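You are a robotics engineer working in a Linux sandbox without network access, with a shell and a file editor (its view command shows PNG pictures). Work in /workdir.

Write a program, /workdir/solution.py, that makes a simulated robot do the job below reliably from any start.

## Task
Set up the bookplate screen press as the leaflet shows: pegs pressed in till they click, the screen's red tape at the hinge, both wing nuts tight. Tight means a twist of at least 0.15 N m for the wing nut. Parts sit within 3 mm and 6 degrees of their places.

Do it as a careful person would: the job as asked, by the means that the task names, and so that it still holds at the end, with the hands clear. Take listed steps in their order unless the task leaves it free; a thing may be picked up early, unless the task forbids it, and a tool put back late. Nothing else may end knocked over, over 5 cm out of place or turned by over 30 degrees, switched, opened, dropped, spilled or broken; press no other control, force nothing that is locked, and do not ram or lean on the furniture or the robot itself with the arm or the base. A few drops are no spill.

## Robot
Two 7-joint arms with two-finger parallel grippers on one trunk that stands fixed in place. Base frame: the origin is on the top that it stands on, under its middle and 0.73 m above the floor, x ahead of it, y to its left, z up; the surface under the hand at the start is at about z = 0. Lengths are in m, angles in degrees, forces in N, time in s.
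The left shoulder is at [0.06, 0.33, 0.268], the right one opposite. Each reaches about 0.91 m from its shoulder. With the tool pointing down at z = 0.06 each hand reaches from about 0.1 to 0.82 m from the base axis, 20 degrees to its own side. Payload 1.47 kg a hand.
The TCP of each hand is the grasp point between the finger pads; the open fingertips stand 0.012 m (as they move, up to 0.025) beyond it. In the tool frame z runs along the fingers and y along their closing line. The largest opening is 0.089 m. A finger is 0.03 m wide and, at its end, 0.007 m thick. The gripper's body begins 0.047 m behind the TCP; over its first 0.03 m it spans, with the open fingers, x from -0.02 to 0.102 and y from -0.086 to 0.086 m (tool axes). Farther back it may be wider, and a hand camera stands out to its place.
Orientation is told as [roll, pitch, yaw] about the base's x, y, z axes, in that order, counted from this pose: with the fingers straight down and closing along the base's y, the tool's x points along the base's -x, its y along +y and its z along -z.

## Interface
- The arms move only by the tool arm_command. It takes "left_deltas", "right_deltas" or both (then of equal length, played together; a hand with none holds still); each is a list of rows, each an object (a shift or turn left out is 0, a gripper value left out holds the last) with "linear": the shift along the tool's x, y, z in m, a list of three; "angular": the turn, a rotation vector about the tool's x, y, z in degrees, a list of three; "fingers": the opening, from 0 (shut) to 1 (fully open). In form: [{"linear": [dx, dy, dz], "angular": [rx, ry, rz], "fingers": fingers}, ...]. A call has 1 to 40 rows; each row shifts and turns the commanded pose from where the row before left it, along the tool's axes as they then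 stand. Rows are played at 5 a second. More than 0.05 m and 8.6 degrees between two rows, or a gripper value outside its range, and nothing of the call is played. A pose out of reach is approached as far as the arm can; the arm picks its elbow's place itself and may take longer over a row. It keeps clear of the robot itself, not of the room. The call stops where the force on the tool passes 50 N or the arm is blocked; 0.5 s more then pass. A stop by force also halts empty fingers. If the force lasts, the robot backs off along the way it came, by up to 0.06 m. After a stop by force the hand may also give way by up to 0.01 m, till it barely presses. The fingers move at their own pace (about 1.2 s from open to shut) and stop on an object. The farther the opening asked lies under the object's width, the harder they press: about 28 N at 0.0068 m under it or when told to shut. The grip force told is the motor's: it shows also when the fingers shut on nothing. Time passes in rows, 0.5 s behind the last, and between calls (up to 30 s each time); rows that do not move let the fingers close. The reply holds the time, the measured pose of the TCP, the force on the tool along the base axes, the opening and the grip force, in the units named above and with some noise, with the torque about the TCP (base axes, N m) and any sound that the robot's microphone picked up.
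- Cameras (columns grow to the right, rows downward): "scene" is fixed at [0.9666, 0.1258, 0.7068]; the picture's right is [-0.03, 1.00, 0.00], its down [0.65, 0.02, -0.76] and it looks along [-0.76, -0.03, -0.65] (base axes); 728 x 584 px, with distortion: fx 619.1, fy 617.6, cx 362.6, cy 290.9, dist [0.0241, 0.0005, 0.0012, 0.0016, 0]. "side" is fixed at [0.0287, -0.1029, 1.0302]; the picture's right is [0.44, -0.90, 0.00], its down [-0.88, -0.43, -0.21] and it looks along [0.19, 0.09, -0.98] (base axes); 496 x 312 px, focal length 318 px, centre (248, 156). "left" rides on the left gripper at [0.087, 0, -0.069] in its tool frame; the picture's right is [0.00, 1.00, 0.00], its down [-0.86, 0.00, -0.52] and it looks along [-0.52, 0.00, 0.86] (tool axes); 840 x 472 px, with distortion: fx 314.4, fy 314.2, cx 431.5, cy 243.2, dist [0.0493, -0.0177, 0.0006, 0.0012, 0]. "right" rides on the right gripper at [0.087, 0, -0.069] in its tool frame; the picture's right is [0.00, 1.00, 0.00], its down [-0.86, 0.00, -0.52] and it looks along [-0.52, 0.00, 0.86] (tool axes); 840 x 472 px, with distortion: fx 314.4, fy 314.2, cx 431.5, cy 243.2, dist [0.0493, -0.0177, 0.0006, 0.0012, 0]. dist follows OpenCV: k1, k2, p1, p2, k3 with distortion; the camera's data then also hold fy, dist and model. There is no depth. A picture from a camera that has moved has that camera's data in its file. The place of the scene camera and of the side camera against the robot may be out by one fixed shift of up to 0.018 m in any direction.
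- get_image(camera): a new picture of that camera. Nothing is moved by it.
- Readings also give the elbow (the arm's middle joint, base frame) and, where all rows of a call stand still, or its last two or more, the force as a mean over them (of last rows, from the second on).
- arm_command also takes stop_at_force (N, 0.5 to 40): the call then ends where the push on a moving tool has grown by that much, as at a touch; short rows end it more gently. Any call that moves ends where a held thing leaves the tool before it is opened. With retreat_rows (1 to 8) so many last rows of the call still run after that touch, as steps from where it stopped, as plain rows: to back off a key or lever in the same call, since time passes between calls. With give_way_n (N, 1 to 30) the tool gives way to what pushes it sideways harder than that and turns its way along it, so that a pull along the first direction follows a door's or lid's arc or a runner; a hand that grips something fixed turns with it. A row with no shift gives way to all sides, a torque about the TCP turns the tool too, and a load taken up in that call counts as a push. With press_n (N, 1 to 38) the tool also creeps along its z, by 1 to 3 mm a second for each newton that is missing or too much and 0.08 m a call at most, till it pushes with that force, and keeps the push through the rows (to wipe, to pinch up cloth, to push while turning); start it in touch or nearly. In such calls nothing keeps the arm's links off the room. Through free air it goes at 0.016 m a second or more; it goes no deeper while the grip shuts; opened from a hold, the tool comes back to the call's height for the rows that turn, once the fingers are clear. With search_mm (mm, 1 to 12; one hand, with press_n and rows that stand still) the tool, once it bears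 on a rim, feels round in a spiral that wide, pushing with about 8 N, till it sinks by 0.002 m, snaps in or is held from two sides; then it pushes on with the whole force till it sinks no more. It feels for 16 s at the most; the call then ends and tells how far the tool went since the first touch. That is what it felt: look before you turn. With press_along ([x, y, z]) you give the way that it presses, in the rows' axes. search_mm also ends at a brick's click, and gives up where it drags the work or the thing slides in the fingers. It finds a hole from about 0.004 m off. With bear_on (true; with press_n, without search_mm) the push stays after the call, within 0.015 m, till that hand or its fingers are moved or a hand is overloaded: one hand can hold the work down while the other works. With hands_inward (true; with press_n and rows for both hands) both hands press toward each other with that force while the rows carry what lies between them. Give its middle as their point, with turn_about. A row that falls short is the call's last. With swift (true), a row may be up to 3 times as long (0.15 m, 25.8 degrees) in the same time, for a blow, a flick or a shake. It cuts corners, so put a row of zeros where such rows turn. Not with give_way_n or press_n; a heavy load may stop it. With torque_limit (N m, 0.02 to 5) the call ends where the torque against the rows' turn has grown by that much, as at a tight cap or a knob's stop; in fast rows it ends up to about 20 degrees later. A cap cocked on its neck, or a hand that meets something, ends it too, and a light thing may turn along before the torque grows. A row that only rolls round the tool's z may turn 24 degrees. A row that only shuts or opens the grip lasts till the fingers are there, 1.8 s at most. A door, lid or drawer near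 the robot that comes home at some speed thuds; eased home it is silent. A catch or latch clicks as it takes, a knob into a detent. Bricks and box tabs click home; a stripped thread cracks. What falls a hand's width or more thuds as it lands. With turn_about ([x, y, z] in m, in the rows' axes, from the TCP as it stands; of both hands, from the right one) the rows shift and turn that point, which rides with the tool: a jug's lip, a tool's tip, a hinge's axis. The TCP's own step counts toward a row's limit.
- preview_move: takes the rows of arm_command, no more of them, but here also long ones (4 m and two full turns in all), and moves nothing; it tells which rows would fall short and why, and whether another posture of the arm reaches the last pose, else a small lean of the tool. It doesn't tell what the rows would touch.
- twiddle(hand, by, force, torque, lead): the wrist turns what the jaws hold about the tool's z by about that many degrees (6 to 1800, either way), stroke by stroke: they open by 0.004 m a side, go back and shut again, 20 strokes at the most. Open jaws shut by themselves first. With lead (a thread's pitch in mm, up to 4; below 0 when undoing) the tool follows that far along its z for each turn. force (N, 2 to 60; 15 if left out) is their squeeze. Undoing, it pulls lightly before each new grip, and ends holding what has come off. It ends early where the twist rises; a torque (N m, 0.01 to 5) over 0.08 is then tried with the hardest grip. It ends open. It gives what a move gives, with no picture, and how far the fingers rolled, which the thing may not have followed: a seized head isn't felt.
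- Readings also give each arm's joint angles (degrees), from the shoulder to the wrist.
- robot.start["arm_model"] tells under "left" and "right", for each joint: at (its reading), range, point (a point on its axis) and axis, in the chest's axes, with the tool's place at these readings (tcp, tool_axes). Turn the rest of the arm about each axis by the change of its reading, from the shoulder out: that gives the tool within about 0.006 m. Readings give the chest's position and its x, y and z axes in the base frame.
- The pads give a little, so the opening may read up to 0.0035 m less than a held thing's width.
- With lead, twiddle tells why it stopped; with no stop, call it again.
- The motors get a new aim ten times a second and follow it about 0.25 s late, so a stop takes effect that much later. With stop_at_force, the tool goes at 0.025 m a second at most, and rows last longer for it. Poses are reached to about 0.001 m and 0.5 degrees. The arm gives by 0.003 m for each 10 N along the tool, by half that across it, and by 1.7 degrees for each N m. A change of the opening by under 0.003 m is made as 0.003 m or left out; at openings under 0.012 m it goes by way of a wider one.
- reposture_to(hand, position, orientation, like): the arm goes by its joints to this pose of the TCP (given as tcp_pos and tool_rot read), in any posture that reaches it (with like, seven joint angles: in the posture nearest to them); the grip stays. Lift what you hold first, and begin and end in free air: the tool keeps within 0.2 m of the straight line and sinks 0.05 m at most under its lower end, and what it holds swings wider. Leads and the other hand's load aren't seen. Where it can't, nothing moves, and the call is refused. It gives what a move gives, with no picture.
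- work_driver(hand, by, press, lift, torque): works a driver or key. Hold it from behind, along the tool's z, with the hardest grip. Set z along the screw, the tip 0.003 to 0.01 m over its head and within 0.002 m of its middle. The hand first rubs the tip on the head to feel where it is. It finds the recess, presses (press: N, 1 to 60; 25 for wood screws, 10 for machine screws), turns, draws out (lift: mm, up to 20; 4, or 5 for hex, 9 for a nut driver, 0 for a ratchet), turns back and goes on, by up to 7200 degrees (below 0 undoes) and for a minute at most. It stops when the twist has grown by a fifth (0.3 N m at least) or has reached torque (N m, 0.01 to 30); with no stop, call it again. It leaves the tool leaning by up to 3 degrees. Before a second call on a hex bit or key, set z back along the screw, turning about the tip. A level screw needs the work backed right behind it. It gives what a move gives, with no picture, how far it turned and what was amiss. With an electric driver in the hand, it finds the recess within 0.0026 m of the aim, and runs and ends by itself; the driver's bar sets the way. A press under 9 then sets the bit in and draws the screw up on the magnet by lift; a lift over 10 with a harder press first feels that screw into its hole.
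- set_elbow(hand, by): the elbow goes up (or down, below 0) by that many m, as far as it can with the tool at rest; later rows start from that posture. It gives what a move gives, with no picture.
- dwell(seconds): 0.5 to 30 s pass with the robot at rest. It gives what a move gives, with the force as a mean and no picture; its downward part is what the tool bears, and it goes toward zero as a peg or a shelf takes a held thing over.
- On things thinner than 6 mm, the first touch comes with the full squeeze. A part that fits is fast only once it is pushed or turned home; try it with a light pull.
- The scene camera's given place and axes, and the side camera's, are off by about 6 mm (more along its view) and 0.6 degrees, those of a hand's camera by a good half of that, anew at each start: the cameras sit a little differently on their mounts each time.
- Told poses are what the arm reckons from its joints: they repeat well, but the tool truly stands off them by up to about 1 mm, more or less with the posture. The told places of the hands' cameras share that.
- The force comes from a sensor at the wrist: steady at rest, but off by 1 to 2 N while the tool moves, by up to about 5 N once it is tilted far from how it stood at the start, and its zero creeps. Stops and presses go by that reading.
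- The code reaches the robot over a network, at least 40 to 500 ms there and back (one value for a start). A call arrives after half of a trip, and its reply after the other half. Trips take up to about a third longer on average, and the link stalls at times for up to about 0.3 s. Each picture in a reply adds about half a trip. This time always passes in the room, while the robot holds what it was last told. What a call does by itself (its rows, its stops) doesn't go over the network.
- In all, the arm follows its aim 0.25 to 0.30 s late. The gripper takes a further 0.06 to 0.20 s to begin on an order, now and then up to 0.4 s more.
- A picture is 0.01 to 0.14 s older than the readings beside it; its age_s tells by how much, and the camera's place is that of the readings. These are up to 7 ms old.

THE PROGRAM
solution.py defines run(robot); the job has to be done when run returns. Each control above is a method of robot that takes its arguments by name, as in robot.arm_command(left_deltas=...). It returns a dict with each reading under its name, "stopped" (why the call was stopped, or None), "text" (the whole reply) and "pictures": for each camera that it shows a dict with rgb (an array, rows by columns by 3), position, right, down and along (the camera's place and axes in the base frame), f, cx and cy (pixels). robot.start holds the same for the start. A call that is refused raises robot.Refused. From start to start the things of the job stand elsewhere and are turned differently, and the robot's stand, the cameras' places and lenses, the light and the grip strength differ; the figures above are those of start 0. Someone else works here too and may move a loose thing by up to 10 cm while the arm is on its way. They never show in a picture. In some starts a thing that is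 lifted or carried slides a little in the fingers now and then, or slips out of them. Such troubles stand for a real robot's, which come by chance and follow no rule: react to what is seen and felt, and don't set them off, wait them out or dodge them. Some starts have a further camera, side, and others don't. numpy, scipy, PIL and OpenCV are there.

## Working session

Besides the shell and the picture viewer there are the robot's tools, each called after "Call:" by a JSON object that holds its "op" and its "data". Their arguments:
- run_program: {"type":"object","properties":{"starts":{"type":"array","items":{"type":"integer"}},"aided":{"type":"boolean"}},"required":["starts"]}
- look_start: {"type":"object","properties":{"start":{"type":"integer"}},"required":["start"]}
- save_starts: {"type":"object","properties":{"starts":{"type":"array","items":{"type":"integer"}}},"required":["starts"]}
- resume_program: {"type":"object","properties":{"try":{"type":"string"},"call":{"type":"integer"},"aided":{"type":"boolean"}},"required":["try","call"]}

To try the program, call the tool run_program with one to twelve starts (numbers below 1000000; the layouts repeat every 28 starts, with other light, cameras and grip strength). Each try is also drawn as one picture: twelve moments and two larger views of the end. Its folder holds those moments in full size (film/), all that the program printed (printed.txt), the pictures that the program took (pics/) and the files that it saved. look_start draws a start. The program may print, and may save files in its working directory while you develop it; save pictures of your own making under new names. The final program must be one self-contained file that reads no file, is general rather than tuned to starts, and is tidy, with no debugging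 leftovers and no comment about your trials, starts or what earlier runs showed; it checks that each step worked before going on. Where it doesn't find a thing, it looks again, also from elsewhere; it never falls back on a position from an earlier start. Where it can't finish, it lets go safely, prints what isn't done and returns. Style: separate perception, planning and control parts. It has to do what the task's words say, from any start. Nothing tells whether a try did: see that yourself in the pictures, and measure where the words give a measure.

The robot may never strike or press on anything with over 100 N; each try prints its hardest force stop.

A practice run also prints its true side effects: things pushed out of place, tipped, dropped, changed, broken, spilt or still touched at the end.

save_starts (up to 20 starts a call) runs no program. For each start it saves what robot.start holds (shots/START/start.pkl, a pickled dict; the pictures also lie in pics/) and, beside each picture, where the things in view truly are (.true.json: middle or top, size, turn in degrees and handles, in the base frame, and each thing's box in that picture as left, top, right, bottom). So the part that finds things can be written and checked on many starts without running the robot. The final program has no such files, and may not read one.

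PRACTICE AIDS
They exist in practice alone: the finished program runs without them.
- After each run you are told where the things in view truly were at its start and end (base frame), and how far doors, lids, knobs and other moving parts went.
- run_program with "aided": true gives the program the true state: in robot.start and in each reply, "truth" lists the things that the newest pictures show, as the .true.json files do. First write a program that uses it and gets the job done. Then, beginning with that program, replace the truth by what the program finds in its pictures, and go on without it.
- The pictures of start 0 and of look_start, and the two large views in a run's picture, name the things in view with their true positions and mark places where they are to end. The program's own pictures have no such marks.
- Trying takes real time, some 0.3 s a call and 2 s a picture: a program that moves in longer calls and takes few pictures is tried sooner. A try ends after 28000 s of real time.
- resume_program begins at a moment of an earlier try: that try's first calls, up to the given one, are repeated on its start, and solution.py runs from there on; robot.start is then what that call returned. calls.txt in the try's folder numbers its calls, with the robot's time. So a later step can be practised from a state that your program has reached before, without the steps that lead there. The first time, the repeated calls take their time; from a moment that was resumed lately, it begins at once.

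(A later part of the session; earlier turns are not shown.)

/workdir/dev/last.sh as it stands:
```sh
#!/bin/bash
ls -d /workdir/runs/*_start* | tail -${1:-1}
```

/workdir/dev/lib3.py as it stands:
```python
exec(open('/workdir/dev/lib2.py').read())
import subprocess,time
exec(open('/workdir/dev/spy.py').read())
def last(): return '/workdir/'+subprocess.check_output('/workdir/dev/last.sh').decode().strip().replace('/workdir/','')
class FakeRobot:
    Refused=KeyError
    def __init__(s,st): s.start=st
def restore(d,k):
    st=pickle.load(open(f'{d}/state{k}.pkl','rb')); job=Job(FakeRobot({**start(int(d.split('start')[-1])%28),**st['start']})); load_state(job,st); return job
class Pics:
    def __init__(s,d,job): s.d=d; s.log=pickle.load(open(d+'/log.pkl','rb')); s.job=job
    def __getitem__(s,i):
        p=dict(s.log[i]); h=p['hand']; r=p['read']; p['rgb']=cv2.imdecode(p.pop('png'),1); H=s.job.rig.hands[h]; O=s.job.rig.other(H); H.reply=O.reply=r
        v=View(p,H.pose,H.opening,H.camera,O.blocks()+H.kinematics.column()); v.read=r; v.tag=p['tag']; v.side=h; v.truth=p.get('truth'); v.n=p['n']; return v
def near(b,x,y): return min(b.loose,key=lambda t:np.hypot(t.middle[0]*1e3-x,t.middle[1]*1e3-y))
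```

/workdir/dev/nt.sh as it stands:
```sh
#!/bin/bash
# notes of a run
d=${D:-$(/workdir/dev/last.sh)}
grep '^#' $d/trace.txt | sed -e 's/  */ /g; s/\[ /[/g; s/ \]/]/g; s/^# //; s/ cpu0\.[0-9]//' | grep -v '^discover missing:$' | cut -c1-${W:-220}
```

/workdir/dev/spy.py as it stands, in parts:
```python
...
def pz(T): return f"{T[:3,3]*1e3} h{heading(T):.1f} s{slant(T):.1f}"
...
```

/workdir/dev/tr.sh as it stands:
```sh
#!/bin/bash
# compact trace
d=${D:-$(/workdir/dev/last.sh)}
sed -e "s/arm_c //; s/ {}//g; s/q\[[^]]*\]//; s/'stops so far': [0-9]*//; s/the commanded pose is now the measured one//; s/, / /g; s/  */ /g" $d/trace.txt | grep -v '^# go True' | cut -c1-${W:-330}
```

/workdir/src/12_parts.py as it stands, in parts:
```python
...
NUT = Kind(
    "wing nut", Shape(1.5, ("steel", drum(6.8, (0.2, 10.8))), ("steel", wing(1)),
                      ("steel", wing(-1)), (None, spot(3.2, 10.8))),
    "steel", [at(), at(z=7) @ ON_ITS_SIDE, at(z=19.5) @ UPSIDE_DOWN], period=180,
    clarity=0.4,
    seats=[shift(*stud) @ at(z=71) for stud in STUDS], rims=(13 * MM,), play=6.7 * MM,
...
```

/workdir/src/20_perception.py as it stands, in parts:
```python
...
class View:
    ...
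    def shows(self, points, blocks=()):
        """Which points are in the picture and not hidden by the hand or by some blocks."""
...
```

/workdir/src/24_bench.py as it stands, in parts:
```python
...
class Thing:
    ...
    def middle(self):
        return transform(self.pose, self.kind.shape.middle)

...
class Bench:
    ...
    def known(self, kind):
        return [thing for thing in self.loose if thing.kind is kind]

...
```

```bash
cd /workdir; D=runs/025_start29 dev/tr.sh | sed -n '/STEP 12/,$p' | grep -v 'dwell' | cut -c1-210 | head -120
```

```text
# STEP 12 wing nut 1
# PICK wing nut [ 444.7 -142.6 7. ] left cost0.0 slant0 open50
713 1289.4 l 35 p[ 446.5 -141.1 72.8] r[-0.2 0.0 51.8] F[0.9 0.7 -0.2] M[-0.13 0.13 -0.01] w24.1/0.0 
714 1291.0 set_e l 0 p[ 446. -140.9 72.3] r[-0.1 0.0 51.9] F[0.7 0.7 -0.4] M[-0.12 0.11 0.0] w24.1/0.0 
715 1292.6 l 1 p[ 446. -141. 72.3] r[-0.2 0.0 51.9] F[0.6 0.7 -0.3] M[-0.12 0.1 0.0] w50.1/0.0 
717 PIC l #66
# forget wing nut [ 444.7 -142.6 7. ] cpu0.0
# remeasure wing nut False [0. 0. 0.][0. 0. 0.] sc0.99>0.99 TRUE d[-52.3 42.4 -0. ] y143.0 t90 cpu0.7
# discover wing nut[ 497. -185. 7.]0.78 missing: cpu0.3
# PICK wing nut [ 497.4 -184.5 7. ] left cost0.7 slant0 open50
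718 1298.7 l 5 p[ 499.6 -183.6 73.5] r[-0.3 0.1 56.8] F[0.8 0.6 0.1] M[-0.1 0.12 -0.01] w50.1/0.1 
719 1299.9 l 1 p[ 497.8 -181.5 71.4] r[-0.2 0.1 56.8] F[0.6 0.8 -0.1] M[-0.14 0.1 -0.01] w50.1/0.0 
720 1301.2 l 1 p[ 497.6 -183.1 70.9] r[-0.2 0.1 56.8] F[0.6 0.7 -0.2] M[-0.12 0.11 -0.01] w50.1/0.1 
722 PIC l #67
# remeasure wing nut True [-1.1 -0.2 -0.4][0.1 3.9 0.2] sc0.78>0.90 TRUE d[ 0.3 1. -0.1] y143.0 t90 cpu0.5
# discover missing: cpu0.5
# PICK wing nut [ 497.3 -184. 6.9] left cost1.1 slant15 open47
723 1308.5 l 11 p[ 484.5 -185.1 73.9] r[0.2 -15.3 0.3] F[1.0 1.0 -0.1] M[-0.16 0.13 -0.04] w50.1/0.0 
724 1310.3 l 1 p[ 484.7 -185. 73.8] r[0.2 -15.2 0.5] F[0.7 1.0 -0.3] M[-0.15 0.09 -0.04] w46.8/0.0 
726 PIC l #68
# forget wing nut [ 497.3 -184. 6.9] cpu0.0
# remeasure wing nut False [0. 0. 0.][0. 0. 0.] sc0.90>0.90 TRUE d[ 0.3 1. -0.1] y143.0 t90 cpu0.6
# discover missing:wing nut cpu1.7
# PICK wing nut [ 525. -169.9 7. ] left cost0.1 slant0 open50
727 1319.6 l 15 p[ 524.8 -172.4 71.3] r[0.3 0.0 68.0] F[0.8 0.9 0.1] M[-0.15 0.13 -0.02] w46.8/0.1 
728 1321.4 l 1 p[ 524.5 -172.1 70.7] r[0.3 0.0 67.9] F[0.8 0.9 -0.2] M[-0.16 0.13 0.0] w50.1/0.0 
730 PIC l #69
# remeasure wing nut True [-1.4 0.1 2.1][-0.1 -0.3 -0.2] sc0.92>1.04 TRUE d[0.2 1.5 0.2] y68.0 t90 cpu0.6
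# discover wing nut[ 495. -183. 7.]0.81 missing: cpu0.6
# PICK wing nut [ 495.5 -183.4 7. ] left cost0.4 slant0 open50
731 1327.0 l 2 p[ 496.5 -182.3 71. ] r[0.3 -0.1 56.2] F[0.8 0.6 -0.3] M[-0.11 0.13 0.0] w50.1/0.0 
733 PIC l #70
# remeasure wing nut True [0.5 0.4 0.1][0.1 6.5 0.2] sc0.81>0.84 TRUE d[-0.2 0.6 0.3] y143.0 t90 cpu0.5
# discover missing: cpu0.5
734 1331.4 l 1 p[ 497.2 -183.1 70. ] r[-0.1 -0.2 62.6] F[0.8 0.7 -0.2] M[-0.11 0.13 -0.01] w50.1/0.1 
735 1334.0 l 8 {'stop_at_force': 8.0} p[ 497.5 -182.5 33.7] r[-0.1 -0.2 62.5] F[0.7 0.7 -0.1] M[-0.11 0.12 0.0] w50.1/0.0 
736 1335.2 l 1 p[ 497.4 -182.8 35.3] r[-0.1 -0.1 62.5] F[0.7 0.7 -0.2] M[-0.11 0.11 0.0] w50.1/0.1 
737 1336.7 l 2 {'stop_at_force': 8.0} p[ 497.5 -183. 26.7] r[-0.1 -0.1 62.5] F[0.9 0.8 -0.1] M[-0.12 0.15 -0.01] w50.1/0.1 
738 1338.4 l 1 p[ 499. -184.6 33.7] r[-0.3 0.0 62.5] F[0.8 0.7 7.0] M[-0.06 0.25 -0.01] w23.1/28.0 
739 1341.3 l 1 p[ 498.4 -184.8 34.5] r[-0.4 0.1 62.6] F[0.7 0.9 -0.4] M[-0.14 0.12 -0.01] w49.7/0.0 
# PRINT wing nut 1: the fingers did not close on the wing nut
740 1344.1 l 9 {'stop_at_force': 8.0} p[ 496.7 -183.5 71.9] r[-0.4 0.1 62.6] F[0.8 0.8 -0.4] M[-0.13 0.14 -0.01] w49.7/0.1 
# PICK wing nut [ 496.8 -184.4 7.3] left cost1.0 slant0 open50
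741 1350.8 l 20 p[ 496.2 -184. 71.4] r[0.0 0.2 -144.8] F[0.8 0.9 -0.2] M[-0.15 0.12 -0.01] w49.7/0.2 
742 1352.7 l 4 p[ 496. -184.2 71.2] r[0.1 0.1 -117.5] F[0.7 0.8 -0.3] M[-0.14 0.12 -0.01] w49.7/0.0 
743 1353.8 l 1 p[ 497.8 -182.6 72.1] r[0.1 0.1 -117.1] F[0.7 0.9 -0.5] M[-0.15 0.12 -0.01] w49.7/0.0 
745 PIC l #71
# remeasure wing nut True [ 6.3 -0.4 6.7][ -0.2 -49.3 -0.1] sc0.84>0.89 TRUE d[ 0.3 -0.8 -0. ] y108.0 t90 cpu0.7
# discover missing: cpu0.2
# PICK wing nut [ 494.3 -186.8 7. ] left cost0.2 slant0 open50
746 1362.5 l 19 p[ 497. -183.8 70.8] r[-0.4 0.0 92.6] F[0.7 1.0 -0.4] M[-0.16 0.12 -0.01] w49.7/0.0 
747 1365.5 l 10 p[ 497. -185.2 70.9] r[-0.1 -0.2 13.6] F[0.9 0.9 -0.6] M[-0.14 0.13 0.0] w49.7/0.1 
748 1366.7 l 1 p[ 495.6 -186. 72.4] r[-0.3 0.1 13.4] F[1.0 1.3 -0.6] M[-0.19 0.13 0.02] w49.7/0.1 
750 PIC l #72
# remeasure wing nut True [-2.2 0.7 -0.1][ 0. 10.4 0.1] sc0.89>0.97 TRUE d[ 0.5 -0.3 0.7] y108.0 t90 cpu0.6
# discover missing: cpu0.0
751 1371.0 l 2 p[ 496.2 -184.9 72.3] r[-0.2 0.0 23.7] F[1.1 1.0 -0.3] M[-0.16 0.16 -0.01] w49.7/0.0 
752 1373.7 l 8 {'stop_at_force': 8.0} p[ 495.4 -184.9 35.3] r[-0.1 0.1 23.6] F[0.7 0.8 -0.7] M[-0.13 0.11 -0.01] w49.7/0.0 
753 1375.1 l 2 {'stop_at_force': 8.0} p[ 495.5 -185.3 27.3] r[-0.2 0.1 23.6] F[0.7 1.0 -0.6] M[-0.15 0.12 -0.01] w49.7/0.0 
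754 1377.1 l 1 p[ 496.7 -186.5 33.2] r[-0.3 0.0 23.6] F[0.6 1.0 5.7] M[-0.02 0.15 -0.01] w23.7/28.3 
755 1379.4 l 1 p[ 496.6 -186.4 33.4] r[-0.1 0.1 23.6] F[0.8 1.0 -0.4] M[-0.16 0.12 -0.01] w50.1/0.1 
# PRINT wing nut 1: the fingers did not close on the wing nut
756 1382.2 l 9 {'stop_at_force': 8.0} p[ 495.6 -185.3 72.9] r[-0.2 0.1 23.6] F[0.7 0.9 -0.5] M[-0.14 0.11 -0.01] w50.1/0.0 
# PICK wing nut [ 494.5 -186.3 7.7] left cost2.0 slant0 open50
757 1384.1 l 1 p[ 495.6 -185.2 72.4] r[-0.1 0.1 23.6] F[0.6 0.8 -0.4] M[-0.12 0.1 -0.01] w50.1/0.0 
759 PIC l #73
# remeasure wing nut True [-3.3 -0.4 0.6][ 0. -0.9 -0.1] sc0.97>0.90 TRUE d[0.5 0.6 0.3] y103.0 t90 cpu0.7
# discover missing: cpu0.0
760 1388.3 l 1 p[ 493.3 -182.5 72.2] r[-0.1 0.1 23.1] F[0.6 0.7 -0.5] M[-0.12 0.09 -0.01] w50.1/0.0 
761 1390.9 l 8 {'stop_at_force': 8.0} p[ 493.4 -182.5 34.9] r[-0.1 0.1 23.1] F[0.7 0.8 -0.4] M[-0.13 0.11 -0.01] w50.1/0.0 
762 1392.3 l 2 {'stop_at_force': 8.0} p[ 493.8 -183. 27.8] r[-0.1 0.1 23.1] F[1.0 0.8 -0.4] M[-0.13 0.15 -0.01] w50.1/0.0 
763 1394.2 l 1 p[ 495.1 -184.3 33.3] r[-0.2 0.0 23.1] F[0.5 1.5 7.0] M[0.01 0.2 -0.01] w23.1/27.9 
764 1396.2 l 1 p[ 494.8 -184.2 32.9] r[0.0 0.1 23.1] F[0.7 1.1 -0.4] M[-0.18 0.11 -0.01] w49.7/0.0 
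# PRINT wing nut 1: the fingers did not close on the wing nut
765 1399.2 l 9 {'stop_at_force': 8.0} p[ 493.4 -182.7 72.2] r[0.0 0.1 23.1] F[0.7 1.0 -0.6] M[-0.16 0.11 -0.01] w49.7/0.1 
# PICK wing nut [ 492.5 -183.4 7.3] right cost1.3 slant30 open26
766 1406.6 l 24 p[562.3 276.8 280.3] r[0.0 0.5 55.5] F[0.7 1.0 -0.5] M[-0.16 0.12 -0.01] w49.7/0.0 
767 1410.1 l 12 p[269.9 518. 286. ] r[-0.2 0.1 91.2] F[0.7 0.9 -0.4] M[-0.15 0.12 -0.01] w49.7/0.2 
768 1411.8 l 3 p[199. 518.9 260.2] r[0.1 0.3 99.9] F[0.9 0.8 -0.6] M[-0.15 0.15 -0.01] w49.7/0.1 
769 1416.7 r 14 p[ 354.7 -381.2 129. ] r[0.0 0.1 -174.0] F[0.4 -0.3 0.3] M[0.04 0.06 0.0] w32.0/0.0 
770 1418.3 set_e r 0 p[ 354.6 -381.3 129.6] r[0.0 0.0 -174.0] F[0.7 -0.2 0.2] M[0.01 0.09 0.0] w32.0/0.0 
771 1423.5 r 17 p[ 501.7 -207.5 72.6] r[-0.3 -30.0 113.2] F[0.4 -0.5 0.6] M[0.02 0.03 0.01] w32.0/0.0 
772 1425.0 set_e r 0 p[ 502. -207.6 72.8] r[-0.3 -30.0 113.2] F[0.4 -0.3 0.5] M[-0.01 0.03 0.01] w32.0/0.0 
773 1426.6 r 1 p[ 501.9 -207.5 72.7] r[-0.3 -30.0 113.2] F[0.4 -0.4 0.3] M[0.02 0.04 0.01] w26.0/0.0 
775 PIC r #74
# forget wing nut [ 492.5 -183.4 7.3] cpu0.0
# remeasure wing nut False [0. 0. 0.][0. 0. 0.] sc0.90>0.90 TRUE d[ 1.5 -3.4 0.3] y98.0 t90 cpu0.8
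# discover wing nut[ 297. -237. 7.]0.59 missing: cpu1.4
# PICK wing nut [ 527.2 -168.5 7.2] left cost0.1 slant0 open50
776 1437.8 r 24 p[ 287.6 -524.7 129.5] r[0.0 0.0 -122.3] F[0.4 -0.4 0.3] M[0.05 0.05 0.0] w26.0/0.0 
777 1439.5 set_e r 0 p[ 287.8 -524.7 129.7] r[0.0 0.0 -122.3] F[0.3 -0.3 0.5] M[0.02 0.05 0.0] w26.0/0.0 
778 1441.8 r 7 p[ 198.2 -520.4 259.7] r[0.2 0.2 -100.0] F[0.3 0.0 0.2] M[-0.01 0.04 0.0] w26.0/0.1 
779 1443.4 set_e r 0 p[ 198.7 -520.3 259.8] r[0.0 0.2 -100.1] F[0.3 -0.4 0.1] M[0.03 0.04 -0.01] w26.0/0.1 
780 1447.6 l 15 p[353.4 387.4 130.3] r[0.1 -0.3 86.4] F[0.9 0.8 -0.6] M[-0.14 0.15 -0.01] w49.7/0.1 
781 1451.0 l 12 p[303.3 156.1 129.9] r[0.3 -0.1 71.4] F[1.0 1.0 -0.6] M[-0.16 0.16 0.0] w49.7/0.1 
782 1452.5 set_e l 0 p[303.5 155.9 130.4] r[0.3 0.0 71.4] F[1.0 0.8 -0.7] M[-0.14 0.16 -0.01] w49.7/0.1 
783 1455.4 l 10 p[432.1 -71. 184.1] r[0.4 0.0 67.7] F[0.7 0.8 -0.6] M[-0.13 0.11 -0.01] w49.7/0.1 
784 1457.9 l 7 p[ 524.8 -170.4 72.2] r[0.3 0.0 67.8] F[1.1 0.8 -0.1] M[-0.14 0.18 -0.01] w49.7/0.1 
785 1459.2 l 1 p[ 525.9 -170.3 71.1] r[-0.1 0.2 67.8] F[0.8 0.8 -0.9] M[-0.14 0.13 0.0] w49.7/0.0 
787 PIC l #75
# remeasure wing nut True [-0.1 0.2 -0.2][-0. -0.1 -0.1] sc1.04>1.04 TRUE d[0.3 1.3 0.4] y68.0 t90 cpu0.8
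# discover missing: cpu0.4
788 1464.0 l 1 p[ 525.9 -170.4 71.1] r[-0.1 0.2 67.8] F[0.9 0.8 -0.7] M[-0.13 0.14 -0.01] w49.7/0.1 
789 1466.8 l 8 {'stop_at_force': 8.0} p[ 526.6 -170.5 34.8] r[-0.1 0.2 67.8] F[1.0 0.6 -0.3] M[-0.1 0.13 -0.01] w49.7/0.1 
790 1468.4 l 2 {'stop_at_force': 8.0} p[ 526.9 -171. 34.7] r[0.0 0.2 67.7] F[0.2 1.7 0.7] M[-0.15 0.19 -0.03] w50.1/0.5 {'stopped': "ommanded pose now lies on the row's line as far along as the tool got"}
# PRINT wing nut 1: the fingers touched something on their way to the wing nut
791 1471.2 l 9 {'stop_at_force': 8.0} p[ 526.1 -171. 79.2] r[-0.1 0.2 67.8] F[1.0 0.7 -0.6] M[-0.13 0.16 -0.01] w49.7/0.1 
# PICK wing nut [ 527.3 -168.7 7.4] left cost2.1 slant0 open50
792 1473.3 l 1 p[ 526.1 -170.3 71.5] r[-0.3 -0.3 67.8] F[1.2 0.9 -0.6] M[-0.15 0.17 -0.01] w49.7/0.0 
794 PIC l #76
# remeasure wing nut True [ 0.1 -0. 0.1][-0.1 -0.2 -0. ] sc1.04>1.05 TRUE d[0.2 1.4 0.4] y68.0 t90 cpu0.7
# discover missing: cpu0.2
795 1477.7 l 1 p[ 525.9 -170.5 71.6] r[-0.4 -0.2 67.5] F[1.1 0.9 -0.2] M[-0.16 0.16 -0.02] w49.7/0.0 
796 1480.3 l 8 {'stop_at_force': 8.0} p[ 526. -170. 33.6] r[-0.3 -0.2 67.3] F[1.3 0.8 -0.5] M[-0.15 0.19 -0.01] w49.7/0.0 
797 1481.5 l 1 p[ 526.4 -170.4 35.3] r[-0.3 -0.3 67.7] F[0.9 0.9 -1.0] M[-0.14 0.15 -0.01] w49.7/0.1 
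798 1483.1 l 2 {'stop_at_force': 8.0} p[ 526.6 -170.6 34.4] r[-0.2 -0.2 67.7] F[0.5 1.5 0.4] M[-0.13 0.19 -0.03] w49.7/0.5 {'stopped': "ommanded pose now lies on the row's line as far along as the tool got"}
# PRINT wing nut 1: the fingers touched something on their way to the wing nut
799 1486.0 l 9 {'stop_at_force': 8.0} p[ 525.6 -170.9 78.7] r[-0.3 -0.2 67.7] F[0.7 0.7 -0.7] M[-0.12 0.12 -0.02] w49.7/0.0 
# PICK wing nut [ 527.2 -168.6 7.4] left cost0.8 slant15 open33
800 1491.4 l 15 p[ 515.3 -163.9 75.5] r[-0.3 14.9 157.2] F[1.0 0.7 -0.3] M[-0.11 0.14 -0.04] w49.7/0.1 
```

```bash
cd /workdir; export OMP_NUM_THREADS=1; cat > /tmp/a.py <<'E'
exec(open('/workdir/dev/lib3.py').read())
d='/workdir/runs/025_start29'; job=restore(d,11); P=Pics(d,job); b=job.bench
print(pz(b.board)); 
for B in b.leaflet: print(pz(B.pose),B.half*1e3)
for t in P[70].truth:
    print(t['name'],t.get('centre'),t.get('yaw'),t.get('tilt'),t.get('size'))
ims=[cv2.resize(P[i].rgb,(840,472)) for i in (66,70,72,75)]
cv2.imwrite('/tmp/a.png',np.vstack([np.hstack(ims[:2]),np.hstack(ims[2:])])[...,::-1])
E
python3 /tmp/a.py
```

```text
[456.3  80.1   0. ] h0.1 s0.0
[647.5  79.9 111.3] h-0.0 s30.0 [ 45.  210.  153.5]
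[629.3  79.9   4.8] h-0.0 s0.0 [ 97.5 210.    4. ]
teal platen [0.335, 0.08, 0.026] 90.0 0 [0.092, 0.058, 0.012]
bookplate screen [0.334, 0.08, 0.045] -90.0 0 [0.17, 0.15, 0.02]
red clamp jaw [0.42, 0.024, 0.048] -89.0 0 [0.024, 0.054, 0.028]
white spacer [0.425, 0.135, 0.067] -171.0 0 [0.016, 0.015, 0.009]
red clamp jaw [0.42, 0.135, 0.048] -90.0 0 [0.024, 0.054, 0.028]
white spacer [0.425, 0.025, 0.067] 1.0 0 [0.016, 0.015, 0.009]
small squeegee [0.448, -0.324, 0.026] 97.0 0 [0.016, 0.09, 0.052]
yellow register peg [0.372, 0.105, 0.022] 93.0 0 [0.014, 0.014, 0.023]
yellow register peg [0.335, 0.134, 0.022] -87.0 0 [0.014, 0.014, 0.023]
yellow register peg [0.372, 0.055, 0.022] -89.0 0 [0.014, 0.014, 0.023]
black rest peg [0.27, 0.148, 0.022] 141.0 0 [0.016, 0.016, 0.024]
black rest peg [0.27, 0.012, 0.023] 112.0 0 [0.016, 0.016, 0.024]
wing nut [0.497, -0.185, 0.007] 143.0 90 [0.014, 0.036, 0.02]
wing nut [0.527, -0.17, 0.007] 68.0 90 [0.014, 0.036, 0.02]
peg rack [0.338, -0.152, 0.011] -89.0 0 [0.18, 0.116, 0.021]
hinge bar [0.427, 0.08, 0.034] None None None
```

View /tmp/a.png

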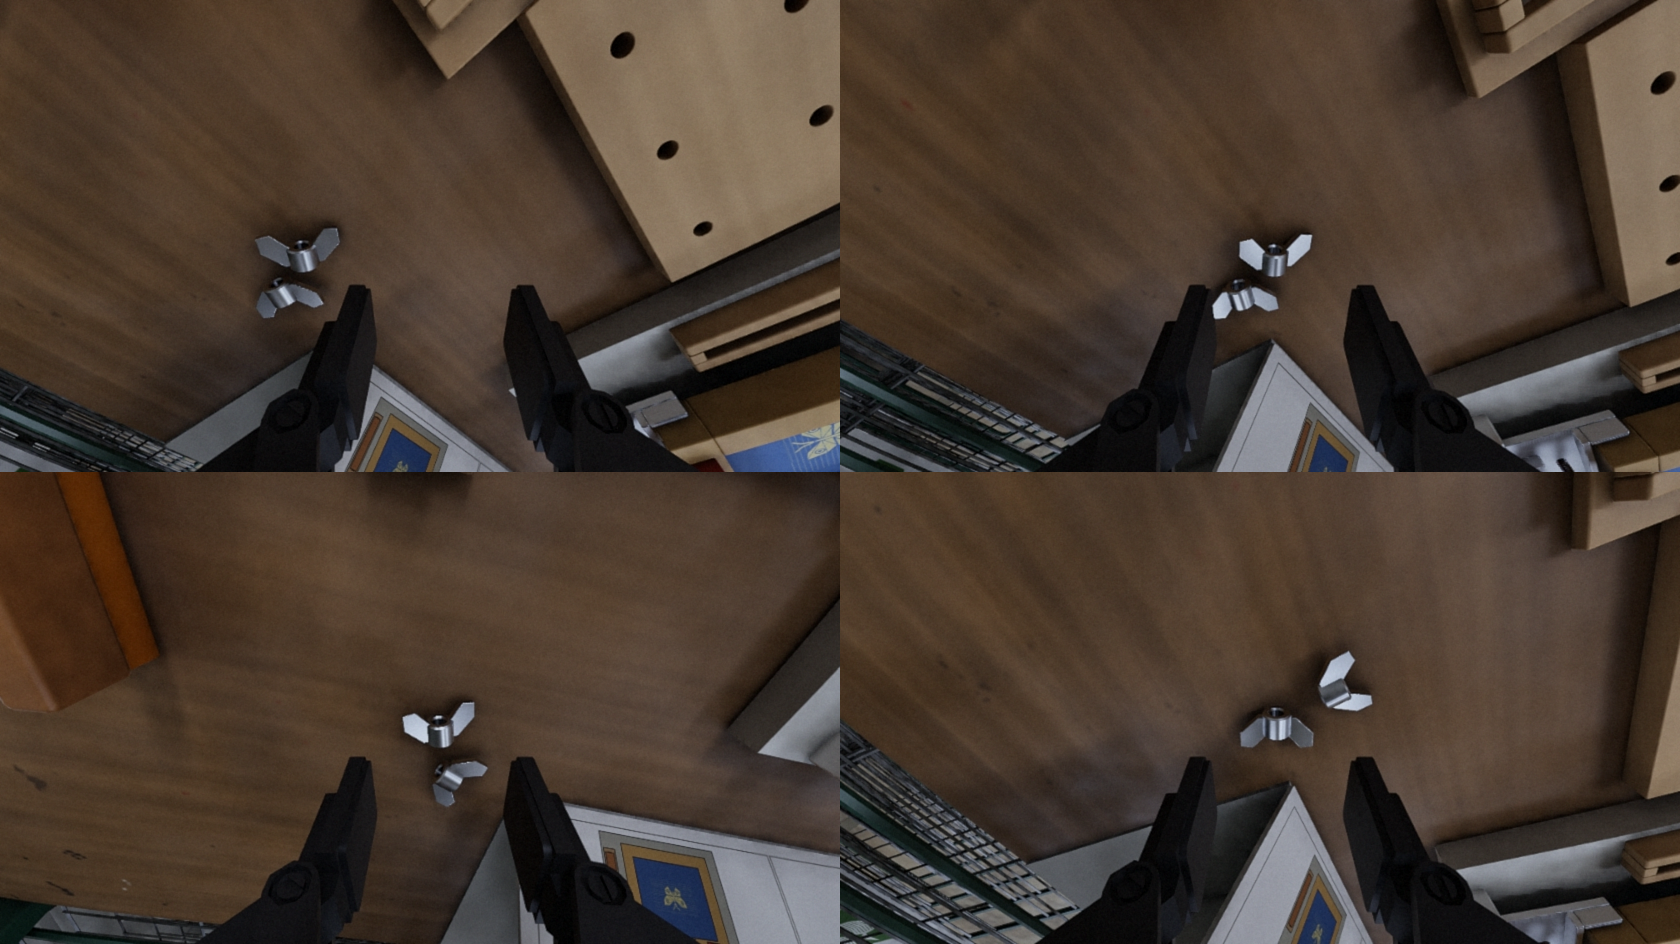

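```bash
cd /workdir; D=runs/025_start116 dev/nt.sh | sed -n '/STEP 10/,$p' | cut -c1-170; echo ======; D=runs/025_start87 dev/nt.sh | sed -n '/STEP 4/,/STEP 6/p' | cut -c1-170; echo =====;  D=runs/025_start58 dev/nt.sh | sed -n '/STEP 9/,/STEP 10/p;/STEP 12/,/STEP 13/p' | cut -c1-170; grep -h 'reach' runs/025_start*/trace.txt | cut -c1-420
```

```text
STEP 10 spacer 1
PICK spacer [398.1 -505.8 5.2] right cost0.1 slant0 open30
forget spacer [398.1 -505.8 5.2]
remeasure spacer False [0. 0. 0.][0. 0. 0.] sc1.27>1.27 TRUE d[54.1 27.2 0.2] y161.0 t0
discover spacer[344. -533. 5.]1.37 missing:
PICK spacer [344.3 -532.7 4.7] right cost0.2 slant0 open30
remeasure spacer True [-0.1 0.1 0.6][0.1 0. 0.5] sc1.37>1.28 TRUE d[0.2 0.4 0.3] y161.0 t0
fit_load spacer (False,) [0. -0. 0.][0.2 -0.1 -0.] TRUE d[-0.1 -0. 0.8] y-79.0 t0
measure_board [-1.1 0.3 0.8][-0. 0. 0.1] [456.2 -169.8 0.8] h0.2 s0.1 e0.73
lower limit5.0 above0.4 off[0.3 -0.] F[-1.7 0.4 6.9] click0
measure_board [-0.2 -0.3 0.6][-0. 0. -0.] [456. -170.1 0.6] h0.2 s0.1 e0.74
inspect spacer True [0.2 0.2 -0.1][0.3 0.2 -0.1] TRUE d[-0.9 -0. -0.6] y-79.0 t0
STATE 10 call 638
STEP 11 spacer 2
PICK spacer [191.4 -403.3 4.8] right cost1.0 slant30 open30
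remeasure spacer True [0.2 0.1 0.2][0.1 0.3 -2.1] sc1.32>1.25 TRUE d[-0.4 -0.2 -0.] y-11.0 t0
PRINT spacer 2: the spacer cannot be seated as it is held
LAYDOWN
lower limit2.0 above-0.0 off[0.3 0.1] F[-0.7 -0.7 3.5] click0
remeasure spacer True [0.5 -0.4 0.3][-0. 0.3 0.7] sc0.00>1.25 TRUE d[-0.1 -0.2 0.] y-42.0 t0
PICK spacer [408.9 105.8 5.] left cost0.3 slant15 open30
remeasure spacer True [-0.3 0.4 -0.1][-0.1 0.2 3.8] sc1.25>1.40 TRUE d[-0.1 0.3 -0.1] y-42.0 t0
fit_load spacer (False,) [0.2 -0.3 -0.4][0. -0. -0.] TRUE d[0.2 -0. 0.7] y75.0 t1
measure_board [0.8 0.2 0.5][-0. 0. -0.1] [456.8 -169.9 0.5] h0.1 s0.1 e0.76
lower limit5.0 above0.1 off[0.3 -0.2] F[0.2 0.1 5.7] click0
measure_board [0.2 -0.2 0.5][-0. 0. -0.] [457. -170.1 0.5] h0.1 s0.0 e0.76
inspect spacer True [-0.1 -0.1 1.2][-0.1 0. 0.] TRUE d[-0. -0.3 0.7] y76.0 t0
STATE 11 call 717
STEP 12 wing nut 1
PICK wing nut [465.2 -415.8 7.2] right cost0.0 slant0 open50
remeasure wing nut True [0.2 0.2 -0.3][0.1 -0.2 -0.1] sc1.03>1.01 TRUE d[-0.4 0.3 0.4] y-146.0 t90
HANDOVER
fit_load wing nut () [0.2 0.9 0.8][-0.1 -0.1 -0.] TRUE d[0.4 0.1 1.4] y-68.0 t50
fit_offered [0. -1.4 -1.1][-1.8 -0.6 0.9] TRUE d[-0.2 0.1 -0.] y-68.0 t50
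fit_offered [-0. -1.4 -1.1][-1.7 -0.6 1.] TRUE d[-0.2 0.1 -0.1] y-68.0 t50
fit_offered [-0. -1.3 -1.][-1.5 -0.2 0.9] TRUE d[-0.2 0.1 0.] y-68.0 t50
fit_load wing nut (False,) [-0.1 -0.1 -0.2][0.1 -0.2 -0.1] TRUE d[0.6 -0.2 0.4] y89.0 t1
measure_board [0.1 0.4 0.2][0. 0. 0.1] [457. -169.7 0.2] h0.2 s0.0 e0.77
lower limit5.0 above6.3 off[0.1 0.5] F[-0.2 0.6 5.6] click0
measure_board [-0.4 0.8 0.2][-0. -0. 0.2] [456.6 -168.9 0.2] h0.4 s0.0 e0.77
inspect wing nut True [0.2 0. 6.3][-0. -0.2 -0.9] TRUE d[-0.6 -0.1 0.1] y88.0 t0
measure_board [0.1 -0.7 0.6][-0.1 0. -0.] [456.7 -169.6 0.6] h0.3 s0.1 e0.72
inspect wing nut True [0.1 0.1 6.1][-0.3 0.3 -1.1] TRUE d[-0.4 -0.7 -0.1] y88.0 t0
wrench 0.35 in 6 calls
measure_board [0.3 0.2 0.8][-0. -0. 0.1] [457.1 -169.4 0.8] h0.4 s0.0 e0.76
inspect wing nut True [0.1 -0.1 0.8][0. -0.3 144.1] TRUE d[-0.2 -0.8 0.6] y55.0 t0
STATE 12 call 904
STEP 13 wing nut 2
PRINT wing nut 2: the wing nut lies where no hand can get at it
PRINT wing nut 2: the wing nut lies where no hand can get at it
PRINT wing nut 2: the wing nut lies where no hand can get at it
PRINT wing nut 2: the wing nut lies where no hand can get at it
PRINT wing nut 2: the wing nut lies where no hand can get at it
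PRINT wing nut 2: the wing nut lies where no hand can get at it
PRINT wing nut 2: the wing nut lies where no hand can get at it
PRINT wing nut 2: the wing nut lies where no hand can get at it
======
STEP 4 black peg 1
PICK black peg [176.4 -37.3 9.] left cost0.3 slant0 open20
remeasure black peg True [-0.7 0.4 -0.6][0.1 4.4 0.] sc0.92>1.13 TRUE d[0. -0.8 1.4] y-75.0 t90
HANDOVER
fit_load black peg () [0.2 0. 0.][-0. -0. 0.] TRUE d[1.3 0.4 1.1] y54.0 t43
PRINT black peg 1: the right hand fell short (None)
LAYDOWN
PRINT clearing the left hand: there is no place to lay the black peg down
LAYDOWN
PRINT clearing the left hand: there is no place to lay the black peg down
LAYDOWN
PRINT clearing the left hand: there is no place to lay the black peg down
PICK black peg [57.6 66. 8.] right cost0.9 slant30 open30
remeasure black peg True [-0.9 -1. -0.5][-0. -3. -0.] sc0.98>0.98 TRUE d[-2.5 -0.8 -1.] y33.0 t90
discover missing:black peg
LAYDOWN
lower limit2.0 above-2.3 off[0.1 -0.] F[-2.3 -0.6 5.6] click0
remeasure black peg True [-1.2 1.2 12.2][-0.2 179.8 0.2] sc0.00>1.10 TRUE d[-9. -4. -0.1] y122.0 t90
discover missing:black peg
PICK black peg [427. -202. 7.9] left cost0.0 slant0 open20
remeasure black peg True [-0.8 -0.2 13.4][-0. -179.9 0.2] sc1.10>1.06 TRUE d[-0.9 0. -0.3] y122.0 t90
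discover black peg[404. -250. 8.]0.59 missing:
PICK black peg [435.1 -198. 7.7] left cost0.0 slant0 open20
remeasure black peg True [0.2 0.7 -0.8][0.1 0.2 -0.] sc1.06>1.06 TRUE d[-0.1 0.3 0.4] y122.0 t90
HANDOVER
fit_load black peg () [0.3 -0.6 -0.2][0.3 0.1 0.] TRUE d[0.2 -1.4 0.1] y71.0 t44
fit_offered [0.2 1.4 0.7][0.7 0. -0.] TRUE d[0.8 -1. 1.4] y71.0 t44
fit_offered [0.4 1.4 0.5][-0.3 -0.9 -0.1] TRUE d[0.9 -0.8 1.3] y72.0 t44
fit_offered [0.5 1.4 0.1][-0.6 -2.2 0.1] TRUE d[0.9 -0.6 1.] y72.0 t44
fit_load black peg (False,) [-0.2 -0.1 -0.4][0. 0.5 -0.] TRUE d[0. -0.1 1.2] y93.0 t2
measure_board [0. -0.5 0.1][-0. 0. -0.1] [406.2 179.6 0.1] h-0.1 s0.0 e0.85
lower limit5.0 above8.1 off[-0.1 -0.2] F[0.1 0.7 6.3] click0
lower limit12.0 above5.5 off[-0.2 -0.5] F[-0.1 -0.1 13.3] click0
lower limit40.0 above0.4 off[0.2 -0.8] F[0.9 3.8 16.7] click1
measure_board [-0.2 -0. 0.4][-0. -0. 0.] [406. 179.5 0.4] h-0.1 s0.0 e0.85
inspect black peg True [-0.2 0.2 0.4][-0.4 -0.5 0.2] TRUE d[-1. 0.2 0.6] y94.0 t1
STATE 4 call 407
STEP 5 black peg 2
PICK black peg [403.8 -250.2 8.] left cost0.0 slant0 open20
remeasure black peg True [-1.4 0.3 -0.6][0.3 3.4 -0.] sc0.59>1.16 TRUE d[0.4 0.1 0.3] y-85.0 t90
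HANDOVER
fit_load black peg () [0.2 -1.3 -1.1][0.4 0.1 0.1] TRUE d[-0.3 -0.9 -0.3] y-103.0 t50
fit_offered [-0.2 1.1 0.6][0. 1.9 -0.2] TRUE d[0. -0.6 0.9] y-103.0 t50
fit_offered [-0.2 1. 0.5][-0.7 1.6 -0.1] TRUE d[0. -0.6 0.8] y-103.0 t50
fit_offered [-0.1 0.8 0.4][-1.1 1.6 -0.2] TRUE d[0. -0.6 0.6] y-103.0 t50
fit_load black peg (False,) [-0. 0.2 -0.7][-0.2 -0. 0.] TRUE d[-0.3 0.2 0.9] y-37.0 t1
measure_board [0.6 0.5 -0.4][-0. 0. -0.] [406.6 180. -0.4] h-0.2 s0.0 e0.85
lower limit5.0 above6.7 off[0.2 -0.8] F[0.8 1.1 6.2] click0
lower limit12.0 above5.2 off[0.1 -1.2] F[-0.4 1. 12.4] click0
lower limit40.0 above1.9 off[0.3 -1.] F[0.9 2. 10.4] click1
measure_board [-0.1 0.2 -0.5][-0. 0. -0.] [406.5 180.2 -0.5] h-0.2 s0.0 e0.81
inspect black peg True [-0.2 -0. 1.2][-0. -0.4 0.2] TRUE d[-0.9 0.7 0.4] y-36.0 t1
STATE 5 call 484
STEP 6 platen
=====
STEP 9 jaw 2
PICK jaw [167.8 338.8 5.4] left cost1.7 slant45 open38
remeasure jaw True [-0.6 -0.3 0.3][-0.4 0. 0.5] sc1.17>1.19 TRUE d[-0.9 -0.4 0.5] y-102.0 t23 cpu1.5
LAYDOWN
lower limit2.0 above-1.5 off[-0.1 -0.5] F[-0.7 1.8 7.3] click0
remeasure jaw True [1.5 -1.7 -0.4][0.5 -1.6 5.1] sc0.00>1.11 TRUE d[-2.1 -0.9 0.5] y-162.0 t23
PICK jaw [154.9 50.1 5.5] right cost0.0 slant24 open38
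PRINT jaw 2: the right hand fell short (None)
PICK jaw [154.9 50.1 5.5] right cost0.3 slant9 open38
remeasure jaw True [-0.4 1.6 0.4][0.2 -0.3 -5.5] sc1.11>1.38 TRUE d[-0.3 0.4 0.6] y-162.0 t23 cpu1.0
fit_load jaw (False,) [0.6 -0. -0.3][0.1 0.4 -0.] TRUE d[0. -0. 0.6] y-90.0 t1
measure_board [0.1 -0.4 0.5][0. -0. -0.2] [457.2 179.4 0.5] h-0.2 s0.0 e0.74
lower limit5.0 above0.1 off[0.3 -0.1] F[0. 0. 6.6] click0
measure_board [-0.1 0.3 0.6][0. -0. 0.] [457.1 179.7 0.6] h-0.2 s0.0 e0.72
inspect jaw True [-0.3 -0.3 0.6][0.2 -1. 0.1] TRUE d[-0.3 0.6 0.5] y-90.0 t0
STATE 9 call 610
STEP 10 spacer 1
STEP 12 wing nut 1
PICK wing nut [407.8 -100.3 7.1] left cost0.0 slant0 open50
remeasure wing nut True [-0. 0.5 -0.5][-0. -1.3 -0.3] sc1.01>0.94 TRUE d[-0.4 0.2 0.6] y38.0 t90
HANDOVER
fit_load wing nut () [0. 0.2 0.1][0. 0.5 0.3] TRUE d[0.2 0.2 0.8] y68.0 t51
fit_offered [-0.3 0.1 0.2][-0.6 1.3 0.1] TRUE d[0.2 0.2 1.1] y68.0 t51
fit_offered [-0.4 0.1 0.2][-0.5 1.4 0.1] TRUE d[0.1 0.2 1.1] y68.0 t51
fit_offered [-0.6 -0.1 0.2][-0.8 1.8 0.] TRUE d[-0. 0.1 1.1] y68.0 t51
fit_load wing nut (False,) [0.1 -0.2 0.4][0. -0.5 -0.] TRUE d[0.1 0.4 1.] y90.0 t1
measure_board [-1. 0.3 0.3][-0. 0. 0.1] [456. 180.1 0.3] h-0.1 s0.1 e0.67
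lower limit5.0 above7.2 off[0.4 -0.4] F[0.9 -0.1 5.2] click0
measure_board [0.1 -0. 0.5][-0.1 0. -0.] [456. 180.1 0.5] h-0.1 s0.1 e0.68
inspect wing nut True [-0.2 0.1 5.8][-0.1 0.1 -1.] TRUE d[-1. 0.3 -0.4] y90.0 t0
measure_board [0.1 0.1 0.4][-0. 0. 0.] [456.1 180.1 0.4] h-0.1 s0.1 e0.67
inspect wing nut True [0. 0.1 6.3][-0.2 0.3 -1.2] TRUE d[-0.7 0.3 0.1] y90.0 t0
wrench 0.17 in 17 calls
measure_board [0.2 -0.6 0.7][-0. -0. -0.2] [456.3 179.5 0.7] h-0.4 s0.0 e0.63
inspect wing nut True [0.1 -0.2 0.3][0.4 0.7 49.5] TRUE d[-1.2 0.5 0.1] y-40.0 t0
PRINT wing nut 1: the wing nut took 0.17 N m at 0.3 mm up
measure_board [0.5 -0. 0.5][-0. 0. 0.] [456.8 179.5 0.5] h-0.3 s0.1 e0.67
inspect wing nut True [0.1 0.2 1.][0.4 0.8 49.9] TRUE d[-0.7 0.8 0.8] y-40.0 t0
wrench 0.77 in 2 calls
measure_board [-0.6 -0. 0.6][-0. -0. -0.1] [456.2 179.4 0.6] h-0.4 s0.0 e0.62
inspect wing nut True [0.2 -0.4 0.3][-0.2 0.7 49.7] TRUE d[-1.1 0.3 0.1] y-41.0 t0
STATE 12 call 953
STEP 13 wing nut 2
533 973.3 arm_c l 8 {'stop_at_force': 8.0} p[152.7 409.6  53.1] r[-0.2, -44.8, 171.6] F[0.1, 1.0, -0.4] M[-0.12, 0.08, 0.08] w53.2/0.0 q[-34  -9  21 165 -14  66 -12] {'left hand out of reach, approached as far as the arm can': "the arm would meet the robot's body; short by 0.005 m and 0.0 degrees)"}
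541 995.2 arm_c l 8 {'stop_at_force': 8.0} p[148.1 416.1  47.8] r[-0.5, -44.4, -174.4] F[0.1, 0.8, -0.3] M[-0.11, 0.06, 0.07] w65.3/0.0 q[-38  -6  16 164 -12  65  -8] {'left hand out of reach, approached as far as the arm can': "the arm would meet the robot's body; short by 0.004 m and 0.0 degrees)"}
564 909.3 arm_c r 14 {} p[145.   66.1 122. ] r[-2.0, -21.4, -67.3] F[0.4, 0.5, -0.5] M[-0.11, 0.06, -0.04] w22.8/0.0 q[ 43  14  42 120 -18  71 -17] {'right hand out of reach, approached as far as the arm can': '13: the arm would meet the other arm; short by 0.02 m and 2.0 degrees)'}
565 912.0 arm_c r 9 {'stop_at_force': 8.0} p[142.3  74.8 145.6] r[-1.9, -21.2, -67.3] F[0.4, 0.4, -0.8] M[-0.11, 0.05, -0.05] w22.8/0.1 q[ 76  10   8 117 -10  73 -24] {'right hand out of reach, approached as far as the arm can': '6: the arm would meet the other arm; short by 0.005 m and 0.0 degrees)'}
276 410.1 arm_c r 5 {} p[177.5  42.1 189.7] r[44.2, -24.4, -51.4] F[0.3, -0.6, -0.1] M[0.09, 0.02, 0.08] w22.3/0.0 q[ 57 -21  36 152 -54  46  -8] {'right hand out of reach, approached as far as the arm can': "the arm would meet the robot's body; short by 0.006 m and 2.0 degrees)"}
277 410.9 arm_c r 9 {'stop_at_force': 8.0} p[177.7  41.8 189.7] r[44.3, -24.3, -51.5] F[0.2, -0.8, 0.0] M[0.1, 0.02, 0.09] w22.3/0.0 q[ 57 -21  35 152 -54  46  -8] {'right hand out of reach, approached as far as the arm can': "the arm would meet the robot's body; short by 0.005 m and 0.0 degrees)"}
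```

```bash
cd /workdir; export OMP_NUM_THREADS=1; D=runs/025_start58 dev/tr.sh | sed -n '/STEP 12/,/STEP 13/p' | grep -B14 -A3 '# wrench' | sed -e 's/ p\[[^]]*\]//; s/{.stopped.*/STOP/' | cut -c1-130;  D=runs/025_start58 dev/tr.sh | sed -n '/STEP 12/,/STEP 13/p' | grep  -B26 -m1 '# wrench' | head -12| sed -e 's/{.stopped.*/STOP/' | cut -c1-150
cat > /tmp/a.py <<'E'
exec(open('/workdir/dev/lib3.py').read())
d='/workdir/runs/025_start116'; job=restore(d,12); P=Pics(d,job); b=job.bench
print(pz(b.board)); 
for B in b.leaflet: print(pz(B.pose),B.half*1e3)
for t in b.loose: print(t.kind.name,pz(t.pose),t.middle*1e3,t.score)
t=b.known(NUT)[0]
best=[]
for i in range(len(P.log)):
    v=P[i]
    if v.shows(t.middle[None],b.leaflet)[0]: best.append((np.linalg.norm(v.eye-t.middle),i))
best.sort(); print(best[:4])
ims=[P[i].rgb for _,i in best[:2]]
print([ (x['name'],x['centre'],x['yaw']) for x in P[best[0][1]].truth if 'wing' in x['name'] or 'leaf' in x['name']])
cv2.imwrite('/tmp/a.png',np.hstack(ims)[...,::-1])
E
python3 /tmp/a.py
```

```text
909 1455.7 r 1 r[0.4 -0.1 -100.0] F[2.3 -0.9 -0.9] M[-0.12 0.09 0.09] w13.2/28.1 
910 1456.8 r 1 r[0.4 0.0 -103.8] F[2.6 -1.4 -0.7] M[-0.14 0.11 0.09] w13.2/27.7 
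911 1457.8 r 1 r[0.4 -0.1 -107.8] F[2.2 -1.4 -0.9] M[-0.11 0.1 0.1] w13.2/27.7 
912 1458.8 r 1 r[0.4 -0.1 -111.8] F[2.3 -1.0 -0.9] M[-0.16 0.13 0.1] w13.2/27.7 
913 1459.9 r 1 r[0.3 -0.1 -115.9] F[2.4 -2.3 -0.6] M[-0.12 0.08 0.12] w13.2/28.1 
914 1461.0 r 1 r[0.4 -0.1 -119.9] F[2.3 -1.6 -0.9] M[-0.12 0.08 0.11] w13.2/28.0 
915 1462.0 r 1 r[0.3 -0.1 -123.9] F[2.6 -1.7 -0.6] M[-0.14 0.14 0.11] w13.7/28.1 
916 1463.2 r 1 r[0.4 -0.1 -127.9] F[2.3 -1.8 -0.6] M[-0.11 0.11 0.16] w13.7/27.4 
917 1464.5 r 1 r[0.3 0.2 -131.9] F[2.1 -2.0 -0.4] M[-0.29 -0.07 0.16] w13.7/27.6 
918 1465.5 r 1 r[0.4 0.2 -136.0] F[1.9 -2.7 0.0] M[-0.14 0.06 0.14] w13.7/28.3 
919 1466.5 r 1 r[0.3 0.2 -140.0] F[1.4 -2.6 -0.1] M[-0.12 0.08 0.13] w13.7/28.4 
920 1467.5 r 1 r[0.4 0.2 -143.9] F[2.0 -2.3 -0.5] M[-0.19 0.05 0.15] w13.7/28.1 
921 1468.6 r 1 r[0.4 0.2 -147.8] F[2.1 -2.4 -0.1] M[-0.15 0.12 0.15] w13.7/27.6 
922 1469.6 r 1 r[0.3 0.1 -148.0] F[2.1 -2.3 -0.1] M[-0.15 0.13 0.08] w13.7/28.4 
# wrench 0.17 in 17 calls cpu0.1
923 1470.6 r 1 r[0.3 0.2 -148.0] F[3.7 2.0 -0.8] M[-0.21 0.12 0.06] w13.7/27.9 
924 1471.6 r 1 r[0.3 0.1 -148.0] F[-0.5 -3.7 0.5] M[-0.12 0.1 0.02] w13.7/28.2 
925 1472.9 r 1 r[0.3 0.2 -147.9] F[2.4 7.3 -0.5] M[-0.26 0.08 0.03] w13.7/27.9 
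--
935 PIC r #71
# measure_board [ 0.5 -0. 0.5][-0. 0. 0.] [456.8 179.5 0.5] h-0.3 s0.1 e0.67 cpu0.3
# inspect wing nut True [0.1 0.2 1. ][ 0.4 0.8 49.9] TRUE d[-0.7 0.8 0.8] y-40.0 t0 cpu0.5
936 1489.8 r 1 r[0.0 -0.1 -130.3] F[0.7 1.2 -0.9] M[-0.19 0.1 -0.03] w45.6/0.1 
937 1490.8 r 1 r[0.0 -0.1 -130.3] F[0.7 1.1 -0.9] M[-0.17 0.1 -0.02] w45.6/0.0 
938 1493.2 r 8 {'stop_at_force': 8.0} r[0.0 -0.2 -130.3] F[0.5 0.9 -0.9] M[-0.15 0.08 -0.02] w45.6/0.1 
939 1494.5 r 2 {'stop_at_force': 8.0} r[0.0 -0.2 -130.3] F[0.5 1.2 -0.9] M[-0.19 0.1 -0.01] w45.6/0.0 
940 1496.3 r 1 r[0.1 -0.1 -130.3] F[1.5 1.2 -0.6] M[-0.15 0.1 0.0] w13.9/28.0 
941 1497.4 r 1 r[0.1 -0.2 -130.3] F[-1.4 -2.8 1.4] M[-0.22 0.05 -0.03] w13.9/27.6 
942 1498.4 r 1 r[0.0 0.1 -130.3] F[1.8 3.4 0.0] M[-0.18 0.05 -0.01] w13.9/28.0 
943 1499.5 r 1 r[0.0 0.0 -130.3] F[-0.5 0.9 2.1] M[-0.18 0.04 -0.03] w13.9/28.2 
944 1500.8 r 6 {'torque_limit': 0.27999999999999997} r[0.0 0.4 -148.4] F[4.7 4.7 -1.0] M[-0.26 -0.05 0.48] w13.7/27.5 STOP
945 1501.9 r 1 r[0.0 0.6 -152.4] F[5.6 6.2 -0.6] M[-0.15 -0.14 0.75] w15.1/28.1 
946 1503.0 r 1 r[-0.2 0.4 -151.7] F[5.4 5.4 -0.8] M[-0.28 -0.01 0.46] w14.9/28.5 
# wrench 0.77 in 2 calls cpu0.0
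947 1504.0 r 1 r[-0.1 0.2 -151.7] F[-0.4 -2.2 0.8] M[-0.17 -0.06 0.47] w14.9/27.9 
948 1505.2 r 1 r[0.1 0.1 -151.4] F[0.6 2.5 0.4] M[-0.42 0.11 0.41] w14.4/28.0 
949 1506.9 r 1 r[0.0 0.2 -152.3] F[1.0 0.9 -0.4] M[-0.13 0.15 -0.01] w46.4/0.0 
897 1439.3 r 1 p[423.5 235.9 96.3] r[-0.1 -0.2 146.9] F[-1.8 2.3 0.4] M[-0.06 0.16 -0.01] w13.2/28.0 
898 1440.3 r 1 p[423.4 235.9 96.2] r[-0.2 -0.2 147.0] F[1.0 4.1 -0.5] M[0.02 0.18 0.01] w13.2/27.5 
899 1441.4 r 1 p[423.5 236. 96.2] r[0.1 -0.1 147.0] F[-3.5 -1.9 2.6] M[-0.15 0.15 -0.01] w13.2/27.5 
900 1442.5 r 1 p[423.4 236. 96.2] r[-0.1 -0.1 147.1] F[1.2 3.4 0.6] M[-0.09 0.13 -0.02] w13.2/27.8 
901 1444.1 r 1 p[422.5 234.6 95.8] r[-0.1 0.0 147.1] F[0.1 0.9 -0.7] M[-0.15 0.03 -0.02] w45.6/0.0 
902 1446.7 r 8 p[422.6 234.7 95.9] r[0.1 -0.1 -33.0] F[0.4 0.8 -1.0] M[-0.12 0.07 -0.02] w45.6/0.0 
903 1448.5 r 1 p[423.2 235.7 96.6] r[0.3 -0.1 -33.2] F[2.0 3.4 -1.0] M[-0.1 0.04 0.0] w13.2/27.3 
904 1449.5 r 1 p[423.3 235.7 96.6] r[0.2 -0.1 -33.2] F[-0.3 -0.5 1.5] M[-0.08 0.04 0.0] w13.2/27.8 
905 1451.6 r 10 {'torque_limit': 0.27999999999999997} p[424.7 235.9 96.5] r[0.3 0.0 -84.2] F[1.9 1.5 -1.4] M[-0.15 0.16 0.03] w13.2/27.6 STOP
906 1452.6 r 1 p[424.9 235.6 96.3] r[0.3 0.0 -87.9] F[0.8 0.9 -0.2] M[-0.2 0.1 0.06] w13.2/28.0 
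907 1453.7 r 1 p[425. 235.7 96.3] r[0.3 0.0 -91.9] F[0.8 -0.9 0.1] M[-0.11 0.07 0.1] w13.2/28.1 
908 1454.7 r 1 p[425. 235.7 96.3] r[0.4 0.0 -95.9] F[1.8 -2.2 0.1] M[-0.13 0.07 0.1] w13.2/27.9 
[ 457.1 -169.4    0. ] h0.4 s0.0
[ 642.  -123.5  110.8] h1.1 s30.0 [ 45.  210.  153.5]
[ 623.7 -123.8    4.4] h1.1 s0.0 [ 97.5 210.    4. ]
peg rack [ 300.9 -409.9    0.1] h-87.7 s0.1 [ 301.5 -409.9   10.6] 1.245459624625721
jaw rest [256.5  50.4   0.1] h-90.4 s0.1 [256.5  50.4  13.1] 1.3541466087901766
wing nut [  38.9 -272.     6.7] h44.4 s90.0 [  45.7 -279.     6.7] 0.5391786689089116
squeegee [ 210.1 -508.7    7.7] h-126.8 s89.7 [ 189.3 -493.1    7.9] 1.3777825035986688
[(np.float64(0.23744599451181372), 47), (np.float64(0.3323849435862132), 54), (np.float64(0.38613423987187817), 14), (np.float64(0.4180848243287461), 2)]
[('wing nut', [0.466, -0.416, 0.007], -146.0), ('wing nut', [0.631, -0.382, 0.007], -13.0)]
```

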